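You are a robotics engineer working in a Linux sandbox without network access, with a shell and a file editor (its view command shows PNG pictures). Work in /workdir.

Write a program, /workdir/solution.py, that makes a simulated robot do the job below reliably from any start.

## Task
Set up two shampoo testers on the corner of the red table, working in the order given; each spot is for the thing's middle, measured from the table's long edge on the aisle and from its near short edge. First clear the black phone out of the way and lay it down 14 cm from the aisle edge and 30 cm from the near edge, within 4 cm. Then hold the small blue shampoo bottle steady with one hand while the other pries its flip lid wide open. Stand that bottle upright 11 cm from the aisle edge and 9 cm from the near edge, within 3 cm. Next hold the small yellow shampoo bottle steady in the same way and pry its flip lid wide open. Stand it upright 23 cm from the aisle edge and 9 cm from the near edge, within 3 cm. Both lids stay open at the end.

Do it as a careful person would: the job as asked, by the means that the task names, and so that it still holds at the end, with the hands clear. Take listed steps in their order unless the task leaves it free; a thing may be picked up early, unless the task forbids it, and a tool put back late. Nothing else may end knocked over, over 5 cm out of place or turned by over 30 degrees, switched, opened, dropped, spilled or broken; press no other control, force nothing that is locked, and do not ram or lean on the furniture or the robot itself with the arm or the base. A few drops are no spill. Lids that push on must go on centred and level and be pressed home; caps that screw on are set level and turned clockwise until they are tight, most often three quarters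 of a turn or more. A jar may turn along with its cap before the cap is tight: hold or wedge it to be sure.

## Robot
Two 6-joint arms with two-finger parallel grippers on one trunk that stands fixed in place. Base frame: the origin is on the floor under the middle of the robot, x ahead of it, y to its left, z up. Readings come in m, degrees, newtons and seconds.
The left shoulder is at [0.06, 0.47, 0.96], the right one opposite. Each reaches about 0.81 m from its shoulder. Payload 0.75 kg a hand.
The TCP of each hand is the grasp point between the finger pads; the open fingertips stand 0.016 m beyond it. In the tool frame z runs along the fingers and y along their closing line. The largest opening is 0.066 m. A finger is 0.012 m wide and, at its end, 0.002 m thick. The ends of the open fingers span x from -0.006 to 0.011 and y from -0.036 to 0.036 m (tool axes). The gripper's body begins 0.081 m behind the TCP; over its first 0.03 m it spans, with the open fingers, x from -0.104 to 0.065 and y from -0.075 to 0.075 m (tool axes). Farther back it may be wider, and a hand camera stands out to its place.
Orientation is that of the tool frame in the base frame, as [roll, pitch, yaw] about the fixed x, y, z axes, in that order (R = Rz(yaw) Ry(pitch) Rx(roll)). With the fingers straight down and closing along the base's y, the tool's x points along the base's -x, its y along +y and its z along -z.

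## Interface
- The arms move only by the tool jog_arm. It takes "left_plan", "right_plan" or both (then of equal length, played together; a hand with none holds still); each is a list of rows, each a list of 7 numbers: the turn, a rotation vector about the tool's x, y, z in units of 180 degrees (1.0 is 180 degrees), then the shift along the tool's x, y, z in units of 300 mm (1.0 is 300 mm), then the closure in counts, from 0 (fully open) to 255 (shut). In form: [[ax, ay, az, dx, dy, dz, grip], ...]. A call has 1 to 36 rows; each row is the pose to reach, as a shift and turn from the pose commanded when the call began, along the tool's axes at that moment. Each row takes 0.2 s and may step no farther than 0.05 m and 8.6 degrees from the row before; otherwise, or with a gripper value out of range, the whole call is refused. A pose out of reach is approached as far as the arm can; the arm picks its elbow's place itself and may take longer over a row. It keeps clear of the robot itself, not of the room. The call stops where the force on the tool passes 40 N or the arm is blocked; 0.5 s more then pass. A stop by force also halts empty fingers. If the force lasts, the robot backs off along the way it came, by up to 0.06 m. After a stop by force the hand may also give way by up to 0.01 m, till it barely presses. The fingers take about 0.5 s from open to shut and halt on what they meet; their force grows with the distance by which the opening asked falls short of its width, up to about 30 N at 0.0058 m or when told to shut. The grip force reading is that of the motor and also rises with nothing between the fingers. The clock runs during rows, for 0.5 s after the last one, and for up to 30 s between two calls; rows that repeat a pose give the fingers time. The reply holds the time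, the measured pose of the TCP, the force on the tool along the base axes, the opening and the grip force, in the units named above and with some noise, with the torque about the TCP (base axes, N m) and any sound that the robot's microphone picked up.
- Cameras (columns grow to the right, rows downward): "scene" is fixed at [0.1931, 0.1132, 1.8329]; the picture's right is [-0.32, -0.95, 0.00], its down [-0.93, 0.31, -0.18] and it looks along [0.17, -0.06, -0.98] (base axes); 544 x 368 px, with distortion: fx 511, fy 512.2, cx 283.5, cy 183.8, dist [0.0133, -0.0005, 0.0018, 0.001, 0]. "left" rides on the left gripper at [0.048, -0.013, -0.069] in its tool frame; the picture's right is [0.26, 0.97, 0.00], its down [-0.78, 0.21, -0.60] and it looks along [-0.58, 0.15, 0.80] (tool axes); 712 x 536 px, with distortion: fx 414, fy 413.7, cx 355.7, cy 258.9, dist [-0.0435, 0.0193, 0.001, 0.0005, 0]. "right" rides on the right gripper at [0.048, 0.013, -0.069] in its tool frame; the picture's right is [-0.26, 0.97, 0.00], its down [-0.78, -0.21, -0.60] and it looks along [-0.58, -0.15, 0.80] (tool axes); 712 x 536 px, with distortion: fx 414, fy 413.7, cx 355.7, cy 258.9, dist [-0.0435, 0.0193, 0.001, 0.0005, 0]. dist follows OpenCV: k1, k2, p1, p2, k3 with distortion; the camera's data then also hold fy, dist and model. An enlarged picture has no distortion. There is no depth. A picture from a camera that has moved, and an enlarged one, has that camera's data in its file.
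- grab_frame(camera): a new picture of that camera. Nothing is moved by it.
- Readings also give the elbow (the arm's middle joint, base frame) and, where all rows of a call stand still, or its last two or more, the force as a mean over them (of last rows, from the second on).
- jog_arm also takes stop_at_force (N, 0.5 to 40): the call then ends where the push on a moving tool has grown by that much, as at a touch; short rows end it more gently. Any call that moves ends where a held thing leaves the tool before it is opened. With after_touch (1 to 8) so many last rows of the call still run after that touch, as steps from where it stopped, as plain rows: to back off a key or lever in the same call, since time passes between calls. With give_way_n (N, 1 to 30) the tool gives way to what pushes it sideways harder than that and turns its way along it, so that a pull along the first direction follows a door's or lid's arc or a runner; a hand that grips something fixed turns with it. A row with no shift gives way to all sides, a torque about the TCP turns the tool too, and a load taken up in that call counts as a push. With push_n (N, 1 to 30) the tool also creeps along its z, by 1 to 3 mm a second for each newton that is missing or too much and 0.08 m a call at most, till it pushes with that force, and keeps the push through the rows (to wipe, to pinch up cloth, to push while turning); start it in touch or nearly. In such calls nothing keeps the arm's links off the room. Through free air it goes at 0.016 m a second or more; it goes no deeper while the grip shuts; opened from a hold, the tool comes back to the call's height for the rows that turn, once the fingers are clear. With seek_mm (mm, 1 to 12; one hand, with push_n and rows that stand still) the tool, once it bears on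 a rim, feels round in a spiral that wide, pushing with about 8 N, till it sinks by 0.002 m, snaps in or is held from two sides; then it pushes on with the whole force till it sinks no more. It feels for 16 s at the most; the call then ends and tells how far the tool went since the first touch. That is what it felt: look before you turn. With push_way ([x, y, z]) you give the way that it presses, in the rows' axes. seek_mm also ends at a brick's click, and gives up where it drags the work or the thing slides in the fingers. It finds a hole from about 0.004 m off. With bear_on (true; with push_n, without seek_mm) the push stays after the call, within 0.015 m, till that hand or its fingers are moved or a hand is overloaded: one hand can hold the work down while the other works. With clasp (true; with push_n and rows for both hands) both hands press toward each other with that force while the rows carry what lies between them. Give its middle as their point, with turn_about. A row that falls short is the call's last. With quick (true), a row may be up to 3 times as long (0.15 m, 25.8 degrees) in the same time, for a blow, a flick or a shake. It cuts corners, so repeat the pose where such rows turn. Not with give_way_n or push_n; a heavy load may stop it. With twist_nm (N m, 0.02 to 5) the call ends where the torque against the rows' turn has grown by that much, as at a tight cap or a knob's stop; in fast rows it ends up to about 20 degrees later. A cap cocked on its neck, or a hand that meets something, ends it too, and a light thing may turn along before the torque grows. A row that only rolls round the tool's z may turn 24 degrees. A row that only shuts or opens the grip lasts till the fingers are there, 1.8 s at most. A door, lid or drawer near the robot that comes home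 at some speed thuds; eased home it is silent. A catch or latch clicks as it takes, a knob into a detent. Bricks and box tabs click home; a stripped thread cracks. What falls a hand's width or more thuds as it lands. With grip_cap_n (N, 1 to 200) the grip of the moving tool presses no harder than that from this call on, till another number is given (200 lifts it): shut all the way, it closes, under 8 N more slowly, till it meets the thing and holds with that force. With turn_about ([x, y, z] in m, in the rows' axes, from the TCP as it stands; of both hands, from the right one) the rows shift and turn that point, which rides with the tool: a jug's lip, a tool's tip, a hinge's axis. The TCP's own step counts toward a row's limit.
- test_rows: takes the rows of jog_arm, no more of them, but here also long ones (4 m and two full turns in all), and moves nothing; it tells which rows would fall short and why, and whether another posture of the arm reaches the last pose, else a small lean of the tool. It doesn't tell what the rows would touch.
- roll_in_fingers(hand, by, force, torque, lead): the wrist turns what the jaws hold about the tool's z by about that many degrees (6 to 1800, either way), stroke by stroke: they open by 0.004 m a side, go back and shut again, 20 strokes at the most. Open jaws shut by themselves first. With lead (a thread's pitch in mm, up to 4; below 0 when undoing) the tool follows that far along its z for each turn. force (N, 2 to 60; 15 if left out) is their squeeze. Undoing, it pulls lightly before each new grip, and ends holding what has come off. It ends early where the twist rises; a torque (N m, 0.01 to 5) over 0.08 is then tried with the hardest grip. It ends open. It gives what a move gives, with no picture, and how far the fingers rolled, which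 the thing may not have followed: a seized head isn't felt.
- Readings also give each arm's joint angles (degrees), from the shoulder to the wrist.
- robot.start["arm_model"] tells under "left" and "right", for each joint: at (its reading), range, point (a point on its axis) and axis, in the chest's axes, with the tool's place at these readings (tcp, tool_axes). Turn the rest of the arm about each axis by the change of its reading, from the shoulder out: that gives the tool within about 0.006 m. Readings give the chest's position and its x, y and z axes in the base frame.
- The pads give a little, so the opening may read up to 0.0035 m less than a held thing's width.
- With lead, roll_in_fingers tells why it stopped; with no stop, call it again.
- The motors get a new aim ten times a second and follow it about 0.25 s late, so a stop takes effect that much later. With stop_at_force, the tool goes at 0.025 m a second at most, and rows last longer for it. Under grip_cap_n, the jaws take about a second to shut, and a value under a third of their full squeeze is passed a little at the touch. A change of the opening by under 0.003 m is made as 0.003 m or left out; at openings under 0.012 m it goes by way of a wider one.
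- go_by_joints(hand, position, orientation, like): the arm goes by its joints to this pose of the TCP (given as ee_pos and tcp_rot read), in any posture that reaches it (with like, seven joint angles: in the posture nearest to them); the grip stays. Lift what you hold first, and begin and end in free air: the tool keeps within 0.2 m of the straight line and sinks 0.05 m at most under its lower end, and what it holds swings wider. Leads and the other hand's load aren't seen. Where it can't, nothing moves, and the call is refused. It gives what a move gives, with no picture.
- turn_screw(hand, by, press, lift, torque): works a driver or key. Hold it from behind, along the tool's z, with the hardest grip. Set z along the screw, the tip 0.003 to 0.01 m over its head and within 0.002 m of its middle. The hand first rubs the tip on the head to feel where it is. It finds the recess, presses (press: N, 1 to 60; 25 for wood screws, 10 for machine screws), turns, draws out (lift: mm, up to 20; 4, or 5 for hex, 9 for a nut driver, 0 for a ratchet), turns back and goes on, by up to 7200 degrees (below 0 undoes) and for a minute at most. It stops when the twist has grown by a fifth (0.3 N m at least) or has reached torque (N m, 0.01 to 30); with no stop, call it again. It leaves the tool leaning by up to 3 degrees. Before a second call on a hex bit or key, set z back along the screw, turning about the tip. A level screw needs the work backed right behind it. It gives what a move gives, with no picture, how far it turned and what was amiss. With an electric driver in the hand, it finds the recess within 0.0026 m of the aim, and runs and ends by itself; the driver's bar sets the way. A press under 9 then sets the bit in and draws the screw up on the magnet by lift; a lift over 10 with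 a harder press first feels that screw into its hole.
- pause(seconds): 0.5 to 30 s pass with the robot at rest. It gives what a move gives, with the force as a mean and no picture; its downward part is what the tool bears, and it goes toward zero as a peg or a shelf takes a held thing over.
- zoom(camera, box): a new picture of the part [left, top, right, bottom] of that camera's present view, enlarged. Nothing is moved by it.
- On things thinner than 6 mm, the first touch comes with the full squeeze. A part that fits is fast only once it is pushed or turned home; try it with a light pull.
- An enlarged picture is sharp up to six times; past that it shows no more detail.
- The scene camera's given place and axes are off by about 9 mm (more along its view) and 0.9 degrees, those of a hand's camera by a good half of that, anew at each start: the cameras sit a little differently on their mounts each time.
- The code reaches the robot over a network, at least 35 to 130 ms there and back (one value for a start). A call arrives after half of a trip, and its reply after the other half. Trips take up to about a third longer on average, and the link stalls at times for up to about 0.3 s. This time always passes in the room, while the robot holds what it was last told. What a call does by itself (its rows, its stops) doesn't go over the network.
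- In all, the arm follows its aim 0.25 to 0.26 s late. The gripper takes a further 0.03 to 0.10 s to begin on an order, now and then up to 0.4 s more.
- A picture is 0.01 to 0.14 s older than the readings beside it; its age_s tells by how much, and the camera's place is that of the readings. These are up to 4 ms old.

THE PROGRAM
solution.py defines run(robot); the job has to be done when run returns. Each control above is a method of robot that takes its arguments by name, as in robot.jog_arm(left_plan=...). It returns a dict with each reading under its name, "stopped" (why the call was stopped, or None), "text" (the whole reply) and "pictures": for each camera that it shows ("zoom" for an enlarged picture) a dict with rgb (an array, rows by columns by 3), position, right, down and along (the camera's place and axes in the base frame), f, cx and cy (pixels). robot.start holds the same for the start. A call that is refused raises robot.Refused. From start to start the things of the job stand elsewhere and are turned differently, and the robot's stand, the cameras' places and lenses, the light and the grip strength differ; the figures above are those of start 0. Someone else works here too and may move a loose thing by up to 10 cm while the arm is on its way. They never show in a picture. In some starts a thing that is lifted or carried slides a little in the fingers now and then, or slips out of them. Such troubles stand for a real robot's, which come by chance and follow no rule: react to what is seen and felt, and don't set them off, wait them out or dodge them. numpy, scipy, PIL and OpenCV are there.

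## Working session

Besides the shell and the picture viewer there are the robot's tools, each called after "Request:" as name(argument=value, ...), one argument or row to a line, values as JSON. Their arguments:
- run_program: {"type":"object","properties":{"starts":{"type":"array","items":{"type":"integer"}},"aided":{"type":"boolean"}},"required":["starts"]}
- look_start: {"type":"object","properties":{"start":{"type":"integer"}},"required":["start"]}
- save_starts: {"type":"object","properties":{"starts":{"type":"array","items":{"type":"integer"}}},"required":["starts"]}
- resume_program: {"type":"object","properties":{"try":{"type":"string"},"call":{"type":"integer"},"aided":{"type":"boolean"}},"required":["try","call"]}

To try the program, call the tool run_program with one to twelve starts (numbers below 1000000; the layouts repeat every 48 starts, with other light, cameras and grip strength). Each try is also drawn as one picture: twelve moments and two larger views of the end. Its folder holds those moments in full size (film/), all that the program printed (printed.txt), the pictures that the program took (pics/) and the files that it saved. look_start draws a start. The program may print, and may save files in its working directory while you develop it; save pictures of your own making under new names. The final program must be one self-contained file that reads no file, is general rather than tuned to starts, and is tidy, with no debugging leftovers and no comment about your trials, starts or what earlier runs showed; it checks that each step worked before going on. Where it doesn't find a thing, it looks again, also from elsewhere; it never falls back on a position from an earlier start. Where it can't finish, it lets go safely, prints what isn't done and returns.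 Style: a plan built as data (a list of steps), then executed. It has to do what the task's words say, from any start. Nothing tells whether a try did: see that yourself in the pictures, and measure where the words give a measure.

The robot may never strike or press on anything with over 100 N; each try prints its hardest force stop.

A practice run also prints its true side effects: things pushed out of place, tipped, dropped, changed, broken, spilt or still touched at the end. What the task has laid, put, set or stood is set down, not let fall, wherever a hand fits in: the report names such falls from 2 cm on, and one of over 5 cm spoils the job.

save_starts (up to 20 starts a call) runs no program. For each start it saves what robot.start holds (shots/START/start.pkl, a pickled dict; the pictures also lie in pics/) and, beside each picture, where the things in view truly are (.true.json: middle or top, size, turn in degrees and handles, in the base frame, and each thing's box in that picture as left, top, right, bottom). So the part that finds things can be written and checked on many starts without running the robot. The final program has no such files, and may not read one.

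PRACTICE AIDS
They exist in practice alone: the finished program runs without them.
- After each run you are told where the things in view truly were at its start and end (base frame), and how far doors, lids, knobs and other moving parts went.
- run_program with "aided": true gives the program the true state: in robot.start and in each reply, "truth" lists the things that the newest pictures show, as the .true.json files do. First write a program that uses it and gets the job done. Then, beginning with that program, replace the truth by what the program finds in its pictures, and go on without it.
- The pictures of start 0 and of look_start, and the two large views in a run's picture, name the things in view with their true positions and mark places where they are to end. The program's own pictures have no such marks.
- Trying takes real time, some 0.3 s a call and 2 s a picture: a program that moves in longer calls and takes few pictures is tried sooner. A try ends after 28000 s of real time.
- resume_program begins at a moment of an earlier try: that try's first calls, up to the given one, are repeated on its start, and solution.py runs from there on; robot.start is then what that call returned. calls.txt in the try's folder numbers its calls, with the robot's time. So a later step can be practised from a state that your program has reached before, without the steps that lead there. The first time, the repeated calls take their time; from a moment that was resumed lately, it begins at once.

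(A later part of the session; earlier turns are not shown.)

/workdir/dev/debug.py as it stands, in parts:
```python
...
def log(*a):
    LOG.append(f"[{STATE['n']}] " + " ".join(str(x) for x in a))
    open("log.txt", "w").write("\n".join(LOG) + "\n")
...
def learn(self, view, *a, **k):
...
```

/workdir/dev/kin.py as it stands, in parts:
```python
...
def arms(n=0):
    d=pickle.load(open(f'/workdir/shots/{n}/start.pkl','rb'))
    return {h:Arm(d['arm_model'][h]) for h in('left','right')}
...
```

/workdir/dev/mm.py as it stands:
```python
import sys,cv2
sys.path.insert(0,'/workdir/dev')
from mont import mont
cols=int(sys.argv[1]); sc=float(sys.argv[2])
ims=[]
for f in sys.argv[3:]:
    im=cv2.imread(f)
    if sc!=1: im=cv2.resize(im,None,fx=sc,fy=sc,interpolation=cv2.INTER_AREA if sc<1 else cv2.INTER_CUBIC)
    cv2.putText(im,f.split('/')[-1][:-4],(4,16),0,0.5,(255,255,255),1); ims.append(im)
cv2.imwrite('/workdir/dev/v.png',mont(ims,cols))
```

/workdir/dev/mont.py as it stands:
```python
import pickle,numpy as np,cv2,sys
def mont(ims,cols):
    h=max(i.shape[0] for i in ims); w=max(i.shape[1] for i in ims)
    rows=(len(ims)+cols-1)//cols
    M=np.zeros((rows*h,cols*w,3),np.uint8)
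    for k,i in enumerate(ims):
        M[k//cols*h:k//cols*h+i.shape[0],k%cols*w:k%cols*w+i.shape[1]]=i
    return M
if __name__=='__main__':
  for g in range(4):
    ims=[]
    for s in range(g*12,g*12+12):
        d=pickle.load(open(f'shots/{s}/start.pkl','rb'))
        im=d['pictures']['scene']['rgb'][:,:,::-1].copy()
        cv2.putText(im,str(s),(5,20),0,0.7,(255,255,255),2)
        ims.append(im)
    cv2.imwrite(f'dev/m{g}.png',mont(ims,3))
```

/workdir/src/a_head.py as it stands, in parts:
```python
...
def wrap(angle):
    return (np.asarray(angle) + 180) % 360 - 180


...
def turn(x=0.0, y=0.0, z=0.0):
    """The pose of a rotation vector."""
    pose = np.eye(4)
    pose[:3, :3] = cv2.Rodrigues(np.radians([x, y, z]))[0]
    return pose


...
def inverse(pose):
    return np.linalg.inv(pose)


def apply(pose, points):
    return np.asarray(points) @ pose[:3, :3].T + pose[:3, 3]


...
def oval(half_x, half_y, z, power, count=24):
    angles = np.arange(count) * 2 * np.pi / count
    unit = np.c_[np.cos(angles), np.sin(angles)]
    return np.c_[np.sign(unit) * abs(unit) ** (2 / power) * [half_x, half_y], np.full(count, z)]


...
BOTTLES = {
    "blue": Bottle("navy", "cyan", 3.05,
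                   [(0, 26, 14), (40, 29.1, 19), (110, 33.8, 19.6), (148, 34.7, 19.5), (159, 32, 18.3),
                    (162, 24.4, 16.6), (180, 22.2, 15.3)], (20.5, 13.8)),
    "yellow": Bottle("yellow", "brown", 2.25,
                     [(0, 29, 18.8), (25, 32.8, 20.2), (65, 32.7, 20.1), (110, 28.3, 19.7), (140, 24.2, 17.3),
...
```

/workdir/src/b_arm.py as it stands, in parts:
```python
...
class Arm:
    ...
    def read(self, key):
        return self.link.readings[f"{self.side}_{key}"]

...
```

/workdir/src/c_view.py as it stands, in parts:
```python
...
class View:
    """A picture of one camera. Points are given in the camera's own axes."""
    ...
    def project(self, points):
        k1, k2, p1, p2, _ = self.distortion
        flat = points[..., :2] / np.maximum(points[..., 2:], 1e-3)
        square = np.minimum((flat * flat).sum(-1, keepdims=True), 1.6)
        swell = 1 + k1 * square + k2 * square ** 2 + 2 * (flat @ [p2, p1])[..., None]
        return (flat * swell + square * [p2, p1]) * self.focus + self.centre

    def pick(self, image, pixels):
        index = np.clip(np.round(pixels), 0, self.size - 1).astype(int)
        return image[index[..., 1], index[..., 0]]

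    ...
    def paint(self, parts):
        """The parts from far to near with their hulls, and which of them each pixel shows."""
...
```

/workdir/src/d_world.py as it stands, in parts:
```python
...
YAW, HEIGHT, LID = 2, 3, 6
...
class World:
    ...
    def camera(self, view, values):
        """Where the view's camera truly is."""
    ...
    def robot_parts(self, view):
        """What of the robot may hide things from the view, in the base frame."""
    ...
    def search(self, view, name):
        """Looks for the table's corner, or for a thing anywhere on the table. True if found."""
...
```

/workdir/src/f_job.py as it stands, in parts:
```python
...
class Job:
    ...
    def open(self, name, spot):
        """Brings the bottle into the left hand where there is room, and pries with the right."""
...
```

View /workdir/dev/v.png

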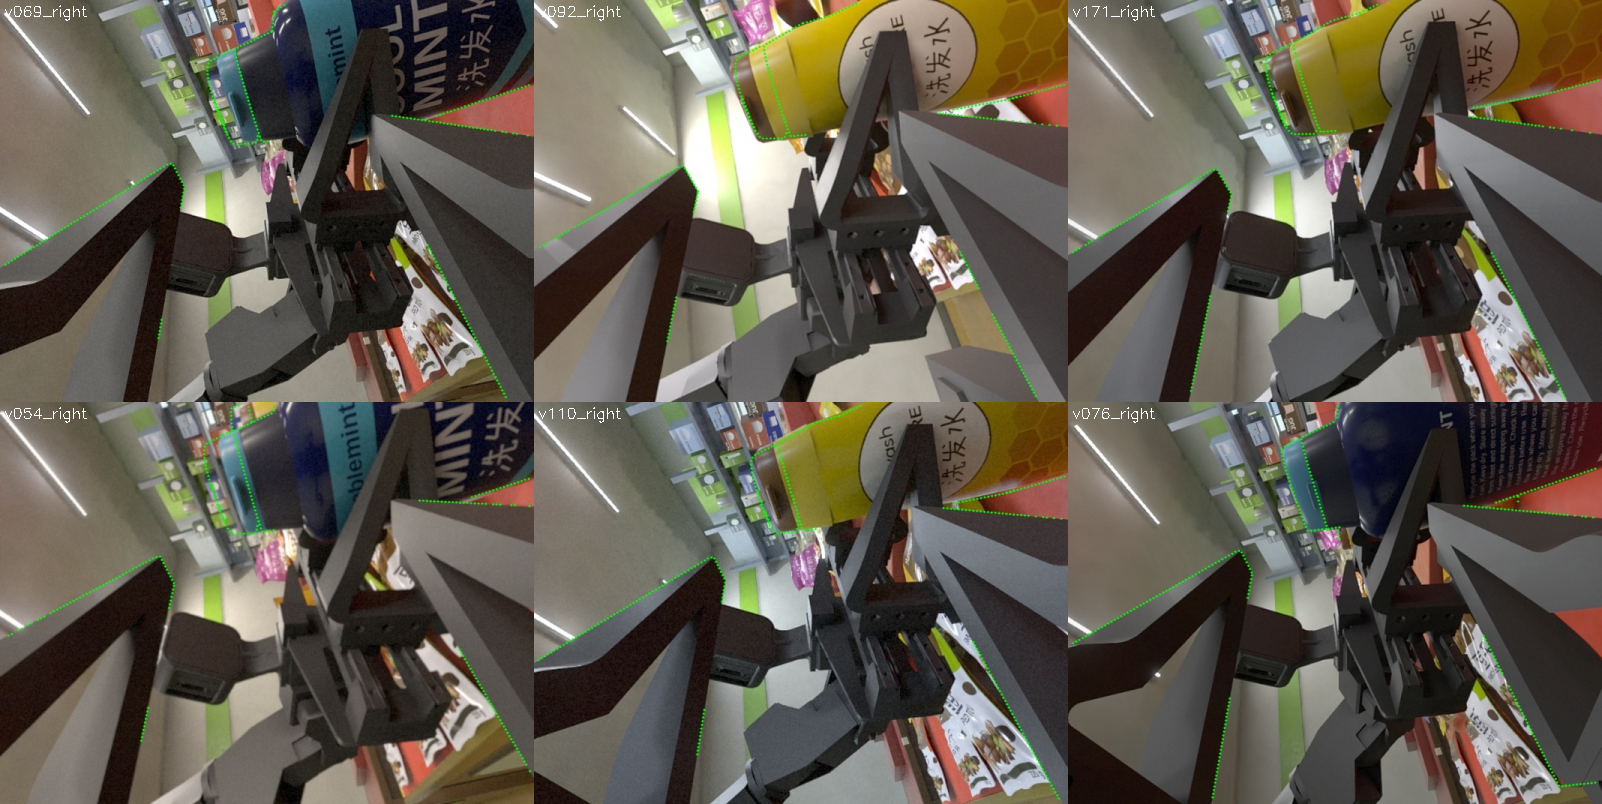

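```bash
cd /workdir && grep -v "jog\|check_hold" runs/014_start41/log.txt | sed -e 's/  p(.*) *b(/ b(/' | cut -c1-200 | sed -n '3,14p;26,62p'; grep "jog" runs/014_start41/log.txt | sed -n '38,46p'
```

```text
[3]   look scene t0.84  tab [0. 0.]
[3] find ['phone', 'blue', 'yellow'] t 4.0
[4]   look scene t0.86 p0.85 b0.73 y0.70  p(187,97,131)e[-1,-1,-0] b(167,253,93)e[-0,-1,-178] y(263,278,-18)e[-1,-2,3] tab [0.2 0.4]
[5]   look scene t0.78 p- b0.60 y0.69  p(187,97,131)e[-1,-1,-0] b(167,253,90)e[0,-1,180] y(264,279,-22)e[-0,-1,-1] tab [0.2 0.7]
[6]   look scene t- p- b0.58 y0.67  p(187,98,131)e[-1,-0,-1] b(167,253,90)e[0,-1,180] y(264,279,-22)e[-0,-1,-1] tab [0.2 1. ]
[8]   look left t0.87 p0.82 b0.61 y0.75  p(186,97,130)e[-2,-1,-0] b(167,254,89)e[0,-0,180] y(264,279,-22)e[-0,-1,-1] tab [0.1 1. ]
[10]   look left t0.85 p0.80 b0.64 y0.64  p(187,98,131)e[-1,-0,-0] b(167,254,90)e[0,-0,179] y(264,280,-22)e[-0,-0,-1] tab [0.1 1.1]
[12]   look left t0.86 p0.83 b0.69 y0.81  p(186,97,131)e[-2,-1,-0] b(167,254,90)e[-0,-0,179] y(264,280,-22)e[-0,-0,-1] tab [0.1 1.1]
[15]   look right t0.81 p0.82 b0.64 y0.63  p(187,98,131)e[-1,-0,-0] b(167,254,-90)e[0,0,-1] y(264,280,-22)e[-0,0,-1] tab [0.  1.1]
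[17]   look right t0.86 p0.81 b0.66 y0.61  p(187,98,131)e[-1,-0,-0] b(167,254,-90)e[0,0,-1] y(264,280,-22)e[-0,0,-1] tab [0.  1.1]
[19]   look right t0.85 p0.83 b0.63 y0.66  p(187,98,131)e[-1,0,-0] b(167,255,-90)e[0,1,-1] y(264,280,-22)e[-0,0,-1] tab [0.1 1.1]
[21]   look scene t0.84 p0.86 b0.74 y0.68  p(187,98,131)e[-1,0,-0] b(167,254,-90)e[0,0,-1] y(264,280,-22)e[0,0,-1] tab [0.1 1.4]
[42]   look scene t0.84 p0.86 b0.58 y0.70  p(299,145,132)e[-1,-0,-0] b(167,254,90)e[-0,0,179] y(264,280,-21)e[-0,0,-1] tab [0.2 3.1]
[43]   look left t0.85 p- b0.62 y0.56  p(298,145,132)e[-2,-0,-0] b(167,256,89)e[-0,2,178] y(263,282,-21)e[-1,2,-1] tab [0.  3.1]
[51] survey  t 85.9
[58]   look scene t0.85 p0.86 b0.66 y0.71  p(298,144,132)e[-2,-1,-0] b(139,188,-46)e[-1,1,177] y(263,281,-21)e[-1,1,-1] tab [0.1 3.6]
[59]   look scene t0.64 p- b0.42 y0.52  p(298,144,132)e[-2,-1,-0] b(139,188,-46)e[-1,1,177] y(263,281,-21)e[-1,1,-1] tab [0.1 3.6]
[60]   look scene t- p- b- y0.67  p(298,144,132)e[-2,-1,-0] b(139,188,-46)e[-1,1,177] y(264,280,-21)e[-0,0,-1] tab [0.1 3.9]
[60] open blue t 96.2
[60] carry blue leftF az-46 p15 o66 (14,19,-46)>(14,15,-75) c0.5 t 96.2
[60] reach_for blue leftF az-46 p15 o66 (14,19,-46)>(14,15,-75) c0.5 t 96.2
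[65]   look scene t0.86 p0.86 b0.69 y0.71  p(298,144,132)e[-2,-1,0] b(139,188,-46)e[-1,1,177] y(263,280,-21)e[-1,0,-1] tab [0.1 4.3]
[66]   look left t- p- b0.52 y0.30  p(298,144,132)e[-2,-1,0] b(139,189,-45)e[-1,2,178] y(263,280,-21)e[-1,0,-1] tab [0.1 4.3]
[72] pry blue t 121.7
[75]   look scene t0.78 p- b0.61 y-  p(298,144,132)e[-2,-1,0] b(139,149,106)e[-1,1,-1] y(263,280,-21)e[-1,0,-1] tab [0.2 4.3]
[76]   look right t- p- b0.47 y-  p(298,144,132)e[-2,-1,0] b(140,148,106)e[-0,0,-1] y(263,280,-21)e[-1,0,-1] tab [0.2 4.3]
[78] TROUBLE in pry the right arm stopped: out of reach
[78] TROUBLE in open the right arm stopped: out of reach
[78] survey  t 130.7
[88]   look scene t0.85 p0.86 b0.74 y0.72  p(298,144,132)e[-2,-1,0] b(139,148,107)e[-1,1,1] y(263,280,-21)e[-1,0,-1] tab [0.4 4.6]
[89]   look scene t0.76 p- b0.65 y-  p(298,144,132)e[-2,-1,0] b(140,148,106)e[-0,1,-1] y(263,280,-21)e[-1,0,-1] tab [0.7 4.6]
[90]   look scene t- p- b- y0.68  p(298,144,132)e[-2,-1,0] b(140,148,106)e[-0,1,-1] y(264,280,-21)e[-0,-0,-1] tab [0.7 4.9]
[90] open blue t 149.3
[90] carry blue left az-74 p82 o66 (14,15,106)>(10,19,285) c1.1 t 149.3
[90] reach_for blue left az-74 p82 o66 (14,15,106)>(10,19,285) c1.1 t 149.3
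[95]   look scene t0.86 p0.86 b0.70 y0.71  p(298,144,132)e[-2,-1,0] b(140,148,106)e[-0,1,-0] y(264,280,-21)e[-0,0,-1] tab [0.6 5.2]
[96]   look left t0.83 p0.79 b0.60 y-  p(298,145,132)e[-2,-0,0] b(139,147,105)e[-1,0,-2] y(263,280,-21)e[-1,0,-1] tab [0.9 5.2]
[104] survey  t 182.1
[110]   look scene t0.84 p0.86 b0.71 y0.71  p(298,145,132)e[-2,-0,0] b(102,185,-73)e[-1,1,0] y(263,280,-21)e[-1,0,-1] tab [0.8 5.6]
[111]   look scene t0.74 p- b0.59 y-  p(298,145,132)e[-2,-0,0] b(103,185,-74)e[-0,1,-1] y(263,280,-21)e[-1,0,-1] tab [0.9 5.6]
[112]   look scene t- p- b- y0.68  p(298,145,132)e[-2,-0,0] b(103,185,-74)e[-0,1,-1] y(264,280,-21)e[-0,-0,-1] tab [0.9 5.9]
[112] open blue t 192.4
[112] carry blue left az-74 p15 o66 (10,19,-74)>(14,15,-75) c0.5 t 192.4
[112] reach_for blue left az-74 p15 o66 (10,19,-74)>(14,15,-75) c0.5 t 192.4
[117]   look scene t0.85 p0.86 b0.70 y0.71  p(299,144,132)e[-1,-1,0] b(102,185,-74)e[-1,1,-1] y(264,280,-21)e[-0,0,-1] tab [0.8 6.2]
[118]   look left t- p- b0.62 y-  p(298,144,132)e[-2,-1,0] b(102,186,-75)e[-1,2,-1] y(263,280,-21)e[-1,0,-1] tab [0.7 6.2]
[124] pry blue t 217.5
[128]   look scene t0.79 p- b0.62 y-  p(298,144,132)e[-2,-1,0] b(142,149,-75)e[-0,1,-0] y(263,280,-21)e[-1,0,-1] tab [0.8 6.2]
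[129]   look right t- p- b0.52 y-  p(298,144,132)e[-2,-1,0] b(142,149,-75)e[0,1,-0] y(263,280,-21)e[-1,0,-1] tab [0.8 6.2]
[78]     jog right 29 [0.3394, -0.0271, 0.927] [-5.3, -23.9, 4.5] 0.0
[79]     jog right 6 [0.3151, -0.0121, 0.9573] [-3.9, -28.6, 3.1] 0.0
[80]     jog right 6 [0.3165, -0.0106, 1.0468] [1.9, 16.1, 2.2] 0.0
[82]     jog right 4 [0.2979, -0.4412, 1.0601] [-1.7, 0.1, -1.7] 0.0656
[83]     jog left 4 [0.3972, 0.0025, 0.8919] [1.2, -1.9, -2.4] 0.0461
[84]     jog left 4 [0.3972, 0.0025, 0.8918] [1.6, -2.9, -1.9] 0.0659
[85]     jog left 8 [0.3721, 0.0861, 0.9135] [-1.8, -0.1, -4.8] 0.0659
[86]     jog left 7 [0.3649, 0.0851, 1.0455] [2.7, -1.5, -2.0] 0.0659
[92]     jog left 5 [0.3771, 0.0019, 0.9677] [11.5, -14.8, 3.0] 0.0659
```

```bash
cd /workdir && python3 dev/mm.py 4 0.55 runs/014_start41/v0{05,06}_scene.jpg runs/014_start41/v0{08,10,12}_left.jpg runs/014_start41/v0{15,17,19}_right.jpg runs/014_start18/v0{08,10}_left.jpg runs/014_start18/v0{15,19}_right.jpg
```

```text
(no output)
```

View /workdir/dev/v.png

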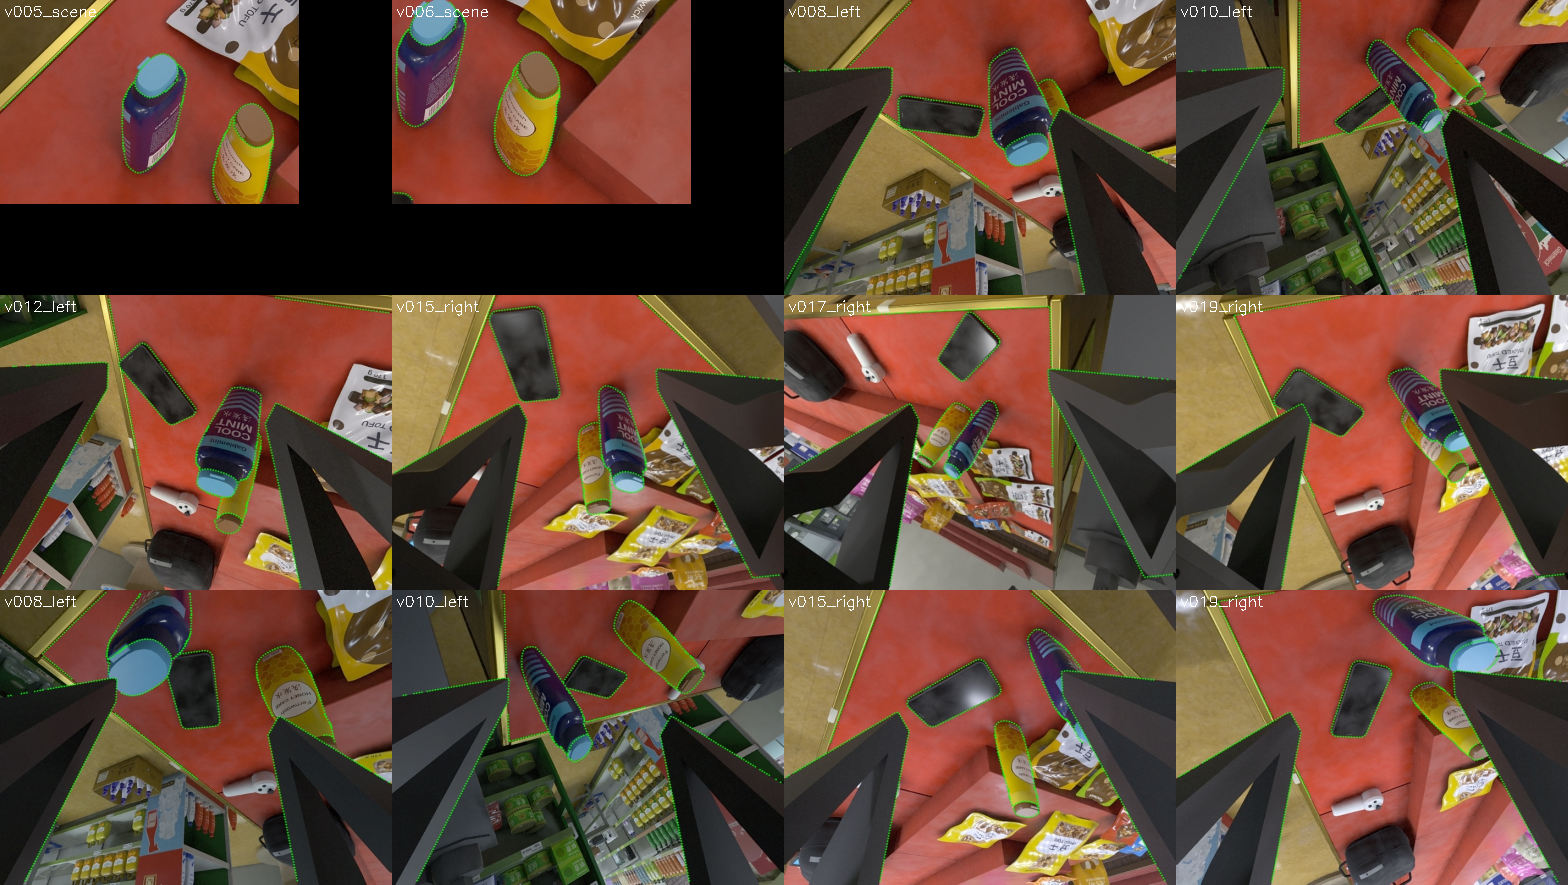

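```bash
cd /workdir && cat > dev/replay.py <<'E'
import sys,pickle,glob,os; sys.path.insert(0,'/workdir/dev')
exec(''.join(open(f).read() for f in sorted(glob.glob('/workdir/src/[a-f]_*.py'))))
np.set_printoptions(precision=2,suppress=True,linewidth=170)
class R: pass
_jobs={}
def load(f):
    """world as it was before the view of this pkl, the view, the truth"""
    d=pickle.load(open(f,'rb')); s=int(os.path.dirname(f).split('start')[-1])
    if s not in _jobs:
        p=f'/workdir/shots/{s}/start.pkl'
        r=R(); r.start=pickle.load(open(p if os.path.exists(p) else os.path.dirname(f)+'/start.pkl','rb')); _jobs[s]=Job(r)
    J=_jobs[s]; W=J.world; W.link.readings.update(d['readings'])
    b=d['before']; W.values=b['values'].copy(); W.covariance=b['covariance'].copy(); W.known=list(b['known']); W.tab_votes=dict(b['votes'])
    for k,a in J.arms.items(): a.closure=d['closure'][k]; a.error=W[f'{k} arm']
    return J,W,View(d['camera'],d['pic']),d['truth']
E
cat > dev/tex.py <<'E'
from replay import *
fs=sorted(glob.glob('/workdir/runs/014_start*/v*.pkl'))
phi=np.radians(np.arange(0,360,2.)); zs=np.arange(0.002,0.18,0.001)
acc={n:[[] for _ in range(2)] for n in BOTTLES}
def surf(n):
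    b=BOTTLES[n]; S=np.array(b.sections)/1000; P=[]
    for z in zs: P.append(oval(np.interp(z,S[:,0],S[:,1]),np.interp(z,S[:,0],S[:,2]),z,b.power,180))
    P=np.array(P); t=np.roll(P,-1,1)-np.roll(P,1,1); N=np.stack([t[...,1],-t[...,0],0*t[...,0]],-1); N/=np.linalg.norm(N,axis=-1,keepdims=True)
    return P,N
SF={n:surf(n) for n in BOTTLES}; sums={n:np.zeros((len(zs),180,4)) for n in BOTTLES}
for f in fs:
    if 'scene' in f: continue
    J,W,v,T=load(f)
    if len(W.known)<4: continue
    for n in BOTTLES:
        if W[n][LID]<40: W.values[W.index[n][LID]]=0
    found=W.learn(v)
    parts=W.parts(v,W.values,W.known,W.robot_parts(v)); order,_,shown=v.paint(parts); own=np.array([parts[k].owner or '' for k in order]+[''])
    for n in BOTTLES:
        if (found[n] or 0)<.55 or n not in T: continue
        pose=W.pose(n)
        if abs(wrap(W[n][2]-T[n]['yaw']))>90: pose=pose@turn(z=180)
        P,N=SF[n]; M=inverse(W.camera(v,W.values))@pose; Q=apply(M,P); px=v.project(Q)
        c=-((N@M[:3,:3].T)*Q).sum(-1)/np.linalg.norm(Q,axis=-1)
        ok=(c>.3)&(own[v.pick(shown,px)]==n)&((px>0)&(px<v.size)).all(-1)
        w=ok*c**2/np.linalg.norm(Q,axis=-1)**2
        sums[n]+=np.concatenate([v.pick(v.rgb,px)*w[...,None],w[...,None]],-1)
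im=np.concatenate([(sums[n][...,:3]/(sums[n][...,3:]+1e-9))[::-1] for n in BOTTLES],1)
pickle.dump(sums,open('/workdir/dev/tex.pkl','wb'))
im=cv2.resize((255*(im/255)**.7).astype(np.uint8),None,fx=4,fy=4)[:,:,::-1].copy()
for z in range(20,180,20): cv2.putText(im,str(z),(0,int((179-z)*4)),0,.5,(0,255,0),1)
cv2.imwrite('/workdir/dev/v.png',im)
E
cd dev && time OMP_NUM_THREADS=1 python3 tex.py
```

```text
real	1m3.486s
user	1m1.074s
sys	0m2.090s
```

View /workdir/dev/v.png

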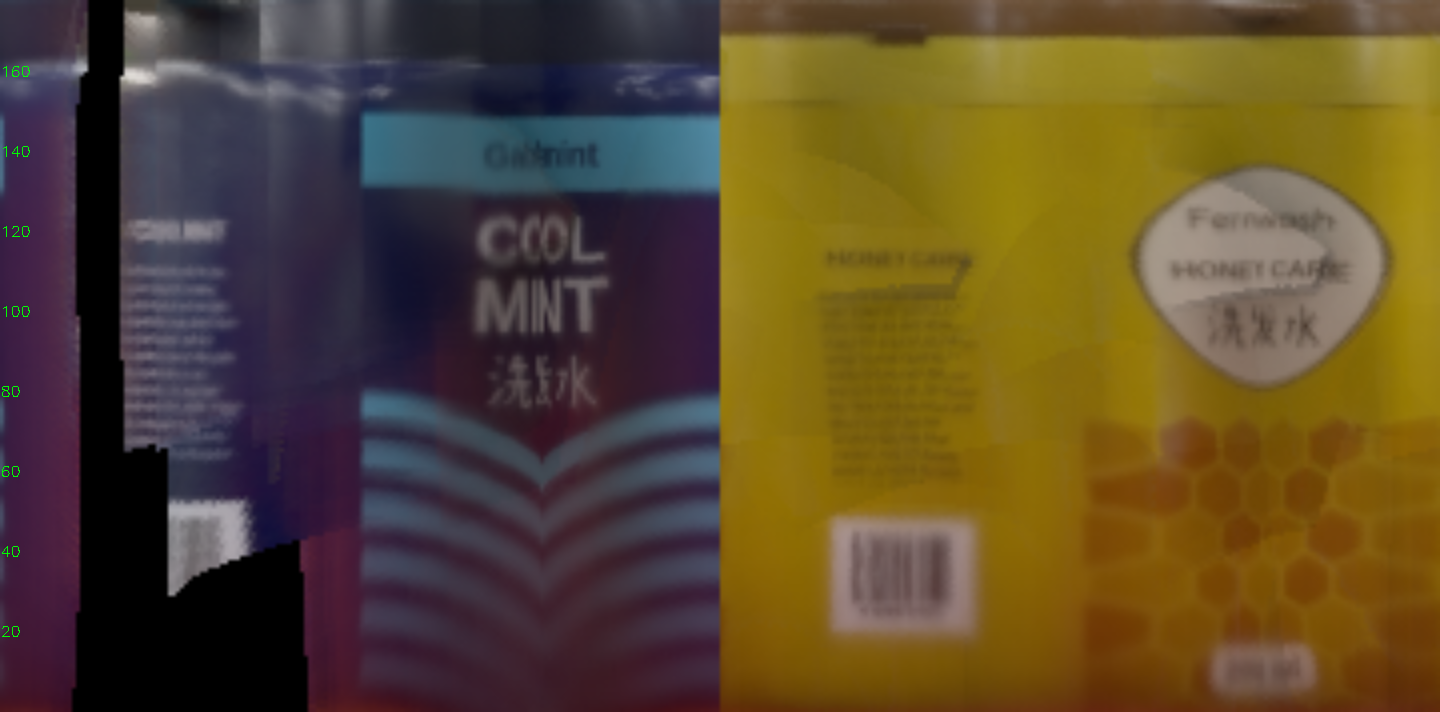

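```bash
cd /workdir && cat > dev/scan.py <<'E'
import sys,re,glob
for f in sorted(glob.glob(f'/workdir/runs/{sys.argv[1]}_start*/log.txt'),key=lambda f:int(f.split('start')[-1].split('/')[0])):
    L=open(f).read().split('\n'); out=[]; last=None
    for l in L:
        n=l.split(']')[0][1:]
        if ' look ' in l:
            bad=[]
            for m in re.finditer(r'(\w)\(([^)]*)\)e\[([^\]]*)\]',l):
                e=m[3].split(','); t=[int(float(x[1:])) for x in e[3:] if x[0]=='t']
                if max(abs(float(e[0])),abs(float(e[1])))>4 or abs(float(e[2]))>5 or (t and t[0]>2): bad.append(m[1]+'['+m[3]+']')
            key=[b[0] for b in bad]
            if bad and key!=last: out.append(n+':'+''.join(bad))
            last=key
        elif 'TROUBLE' in l and not re.search('TROUBLE in (open|slide|stand|carry) ',l): out.append(n+':!'+l.split('TROUBLE in ')[1][:48])
        elif 'REPLY' in l: out.append(n+':'+l.split('REPLY')[1][:150])
        elif 'check_hold' in l:
            w=float(l.split('(')[1].split(',')[0])
            if not .0325<w<.0375: out.append(n+f':w{w}')
        elif 'make_room' in l or 'Traceback' in l: out.append(l[:30])
    print(f.split('start')[-1].split('/')[0],' | '.join(out))
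E
python3 dev/scan.py 014 | sed -e 's/ | [0-9]*:!pry the [a-z]* is not where it was//g' -e 's/[0-9]*:!pry the [a-z]* is not where it was//g'; grep -h " carry\| reach_for phone" runs/014_start*/log.txt | cut -d' ' -f2- | sed 's/ t [0-9.]*$//' | awk '{print $2,$3,$5,$6,$NF}' | sort | uniq -c | sort -k2,2 -k3,3 | awk '{printf "%s %s %s %s %s %s; ",$1,$2,$3,$4,$5,$6}'
```

```text
1 4:b[-1,0,180]y[2,-0,-178] | 5:y[2,-1,-178] | 26:p[-61,15,5] | 26:!reach_for the phone is no longer where it was
3 
5 25:p[-56,4,1]
9 4:b[0,1,-178] | 21:b[0,1,179]
15 4:b[1,3,178] | 37:b[-1,-0,-180]
18 4:y[1,1,179] | 21:y[-1,1,180]
24 
25 
26 
32 4:b[0,0,-179]
37 
41 4:b[-0,-1,-178] | 26:b[-0,1,180] | 78: jog_arm ['right hand out of reach, approached as far as the arm can: row 7 (row 7: the arm would meet the other arm; short by 0.002 m and 3.0 degrees | 78:!pry the right arm stopped: out of reach
1 blue left p15 o66 c0.6; 1 blue left p15 o66 c0.8; 1 blue left p70 o66 c0.5; 1 blue left p82 o54 c1.8; 1 blue left p82 o66 c1.0; 1 blue left p82 o66 c1.1; 1 blue left p90 o66 c0.8; 2 blue left p15 o66 c0.3; 2 blue left p15 o66 c0.4; 4 blue left p15 o66 c0.7; 8 blue left p15 o66 c0.5; 1 blue leftF p15 o54 c3.9; 1 blue leftF p15 o54 c5.3; 1 blue leftF p15 o66 c0.4; 1 blue leftF p15 o66 c0.6; 1 blue leftF p20 o66 c3.7; 3 blue leftF p20 o66 c0.5; 4 blue leftF p15 o66 c0.5; 1 phone right p46 o46 c0.7; 1 phone right p46 o46 c0.8; 1 phone right p46 o46 c1.2; 1 phone right p55 o46 c0.7; 1 phone right p55 o46 c0.8; 1 phone right p55 o46 c1.0; 1 phone right p65 o46 c0.6; 1 phone right p65 o46 c0.7; 1 phone right p65 o46 c0.8; 1 phone right p65 o46 c1.0; 2 phone right p46 o46 c1.4; 2 phone right p65 o46 c0.9; 1 yellow left p15 o66 c1.6; 1 yellow left p25 o66 c3.6; 1 yellow left p40 o66 c0.7; 1 yellow left p70 o66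 c0.8; 1 yellow left p70 o66 c1.0; 1 yellow left p82 o66 c0.7; 1 yellow left p82 o66 c1.0; 1 yellow left p82 o66 c1.1; 1 yellow left p90 o66 c0.9; 3 yellow left p15 o66 c0.6; 5 yellow left p15 o66 c0.4; 8 yellow left p15 o66 c0.3; 1 yellow leftF p15 o66 c0.4; 1 yellow leftF p15 o66 c0.5; 1 yellow leftF p15 o66 c0.7; 1 yellow leftF p15 o66 c0.8; 1 yellow leftF p20 o66 c0.4; 1 yellow leftF p20 o66 c0.9; 2 yellow leftF p20 o66 c0.7; 4 yellow leftF p15 o66 c0.3; 
```

```bash
cd /workdir && sed -n '/slide phone/,/open blue/p' runs/014_start5/log.txt | cut -c1-190 | sed 's/ b(.*//' | head -40; grep "\[78\]" runs/014_start41/log.txt | cut -c1-600 | head -2; cat runs/014_start5/calls.txt | sed -n 20,28p | cut -c1-150
```

```text
[21] slide phone t 31.7
[21] reach_for phone right az40 p55 o46 (11,18,85)>(30,14,85) c1.0 t 31.7
[23]     jog right 9 [0.343, 0.0251, 0.8139] [-0.8, -2.0, -4.3] 0.066
[24]     jog right 4 [0.3438, 0.0268, 0.8193] [2.4, 3.4, -2.4] 0.066
[25]   look scene t0.77 p0.44 b0.68 y0.77  p(112,179,86)e[-56,4,1]
[26]   look right t- p0.47 b- y0.45  p(112,183,85)e[-56,8,0]
[27]     jog right 4 [0.3437, 0.026, 0.819] [-0.7, -0.9, -2.2] 0.046
[28]     jog right 7 [0.3433, 0.0339, 0.7828] [1.4, 4.7, -2.9] 0.046
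[29]     jog right 4 [0.3434, 0.0341, 0.7848] [1.1, 3.5, -0.6] 0.046
[30]     jog right 4 [0.3429, 0.0328, 0.7822] [0.7, 3.9, -2.4] 0.046
[31]     jog right 6 [0.345, 0.0385, 0.7798] [-1.7, -0.6, 5.3] 0.0462
[32]     jog right 22 [0.5316, 0.002, 0.7791] [-1.5, 3.2, 3.4] 0.0455
[32] survey  t 53.0
[33]     jog right 6 [0.5319, -0.0001, 0.8193] [-0.7, -2.6, -2.3] 0.046
[34]     jog right 10 [0.534, -0.0028, 1.0083] [-7.1, -6.3, -5.0] 0.046
[36]     jog right 4 [0.3098, -0.4419, 1.0604] [7.3, 3.5, 2.0] 0.066
[37]   look scene t0.80 p0.39 b0.70 y0.77  p(298,152,86)e[-56,5,-1]
[37] find ['phone'] t 61.3
[38]   look scene t0.81 b0.71 y0.76 p0.86  p(352,148,87)e[-2,1,1]
[39]   look scene t0.85 b0.59 y0.78 p-  p(352,148,87)e[-2,1,1]
[40]   look scene t- b- y0.72 p-  p(351,148,87)e[-3,1,1]
[40] slide phone t 61.3
[40] reach_for phone right az60 p46 o46 (35,15,87)>(30,14,87) c0.7 t 61.3
[42]     jog right 10 [0.5841, -0.007, 0.8091] [-13.7, -9.5, -1.7] 0.066
[43]     jog right 4 [0.5848, -0.0057, 0.8145] [-0.9, 0.6, -0.2] 0.066
[44]   look scene t0.85 b0.70 y0.77 p0.86  p(352,148,87)e[-2,1,1]
[45]   look right t- b- y- p0.68  p(353,148,87)e[-1,1,1]
[46]     jog right 4 [0.5854, -0.0057, 0.814] [8.6, 7.9, -1.1] 0.046
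[47]     jog right 7 [0.5856, -0.0073, 0.7778] [-12.4, -7.7, 0.0] 0.046
[48]     jog right 4 [0.5865, -0.0074, 0.7788] [6.1, 3.9, -1.8] 0.046
[49]     jog right 6 [0.5896, -0.0051, 0.7747] [-3.7, -3.4, 3.1] 0.0461
[50]     jog right 9 [0.5393, -0.0154, 0.7749] [4.3, 0.7, 0.4] 0.0457
[50] survey  t 80.6
[51]     jog right 6 [0.5401, -0.0167, 0.8156] [1.0, 1.3, -3.4] 0.046
[52]     jog right 10 [0.543, -0.0177, 1.0057] [0.3, 0.1, -1.3] 0.046
[54]     jog right 4 [0.3097, -0.4419, 1.0601] [10.8, 2.9, 5.2] 0.066
[55]   look scene t0.81 b0.70 y0.76 p0.86  p(306,141,88)e[-2,1,-0]
[56]   look scene t0.85 b0.60 y0.80 p-  p(306,141,88)e[-2,1,-0]
[57]   look scene t- b- y0.72 p-  p(306,141,88)e[-2,1,-0]
[57] open blue t 88.6
[78]   REPLY jog_arm ['right hand out of reach, approached as far as the arm can: row 7 (row 7: the arm would meet the other arm; short by 0.002 m and 3.0 degrees)']
[78]     jog right 29 [0.3394, -0.0271, 0.927] [-5.3, -23.9, 4.5] 0.0
20 31.7 s go_by_joints
21 31.9 s zoom
22 34.9 s go_by_joints
23 37.3 s jog_arm
24 38.8 s jog_arm
25 39.0 s zoom
26 39.3 s grab_frame
27 41.3 s jog_arm
28 43.3 s jog_arm
```

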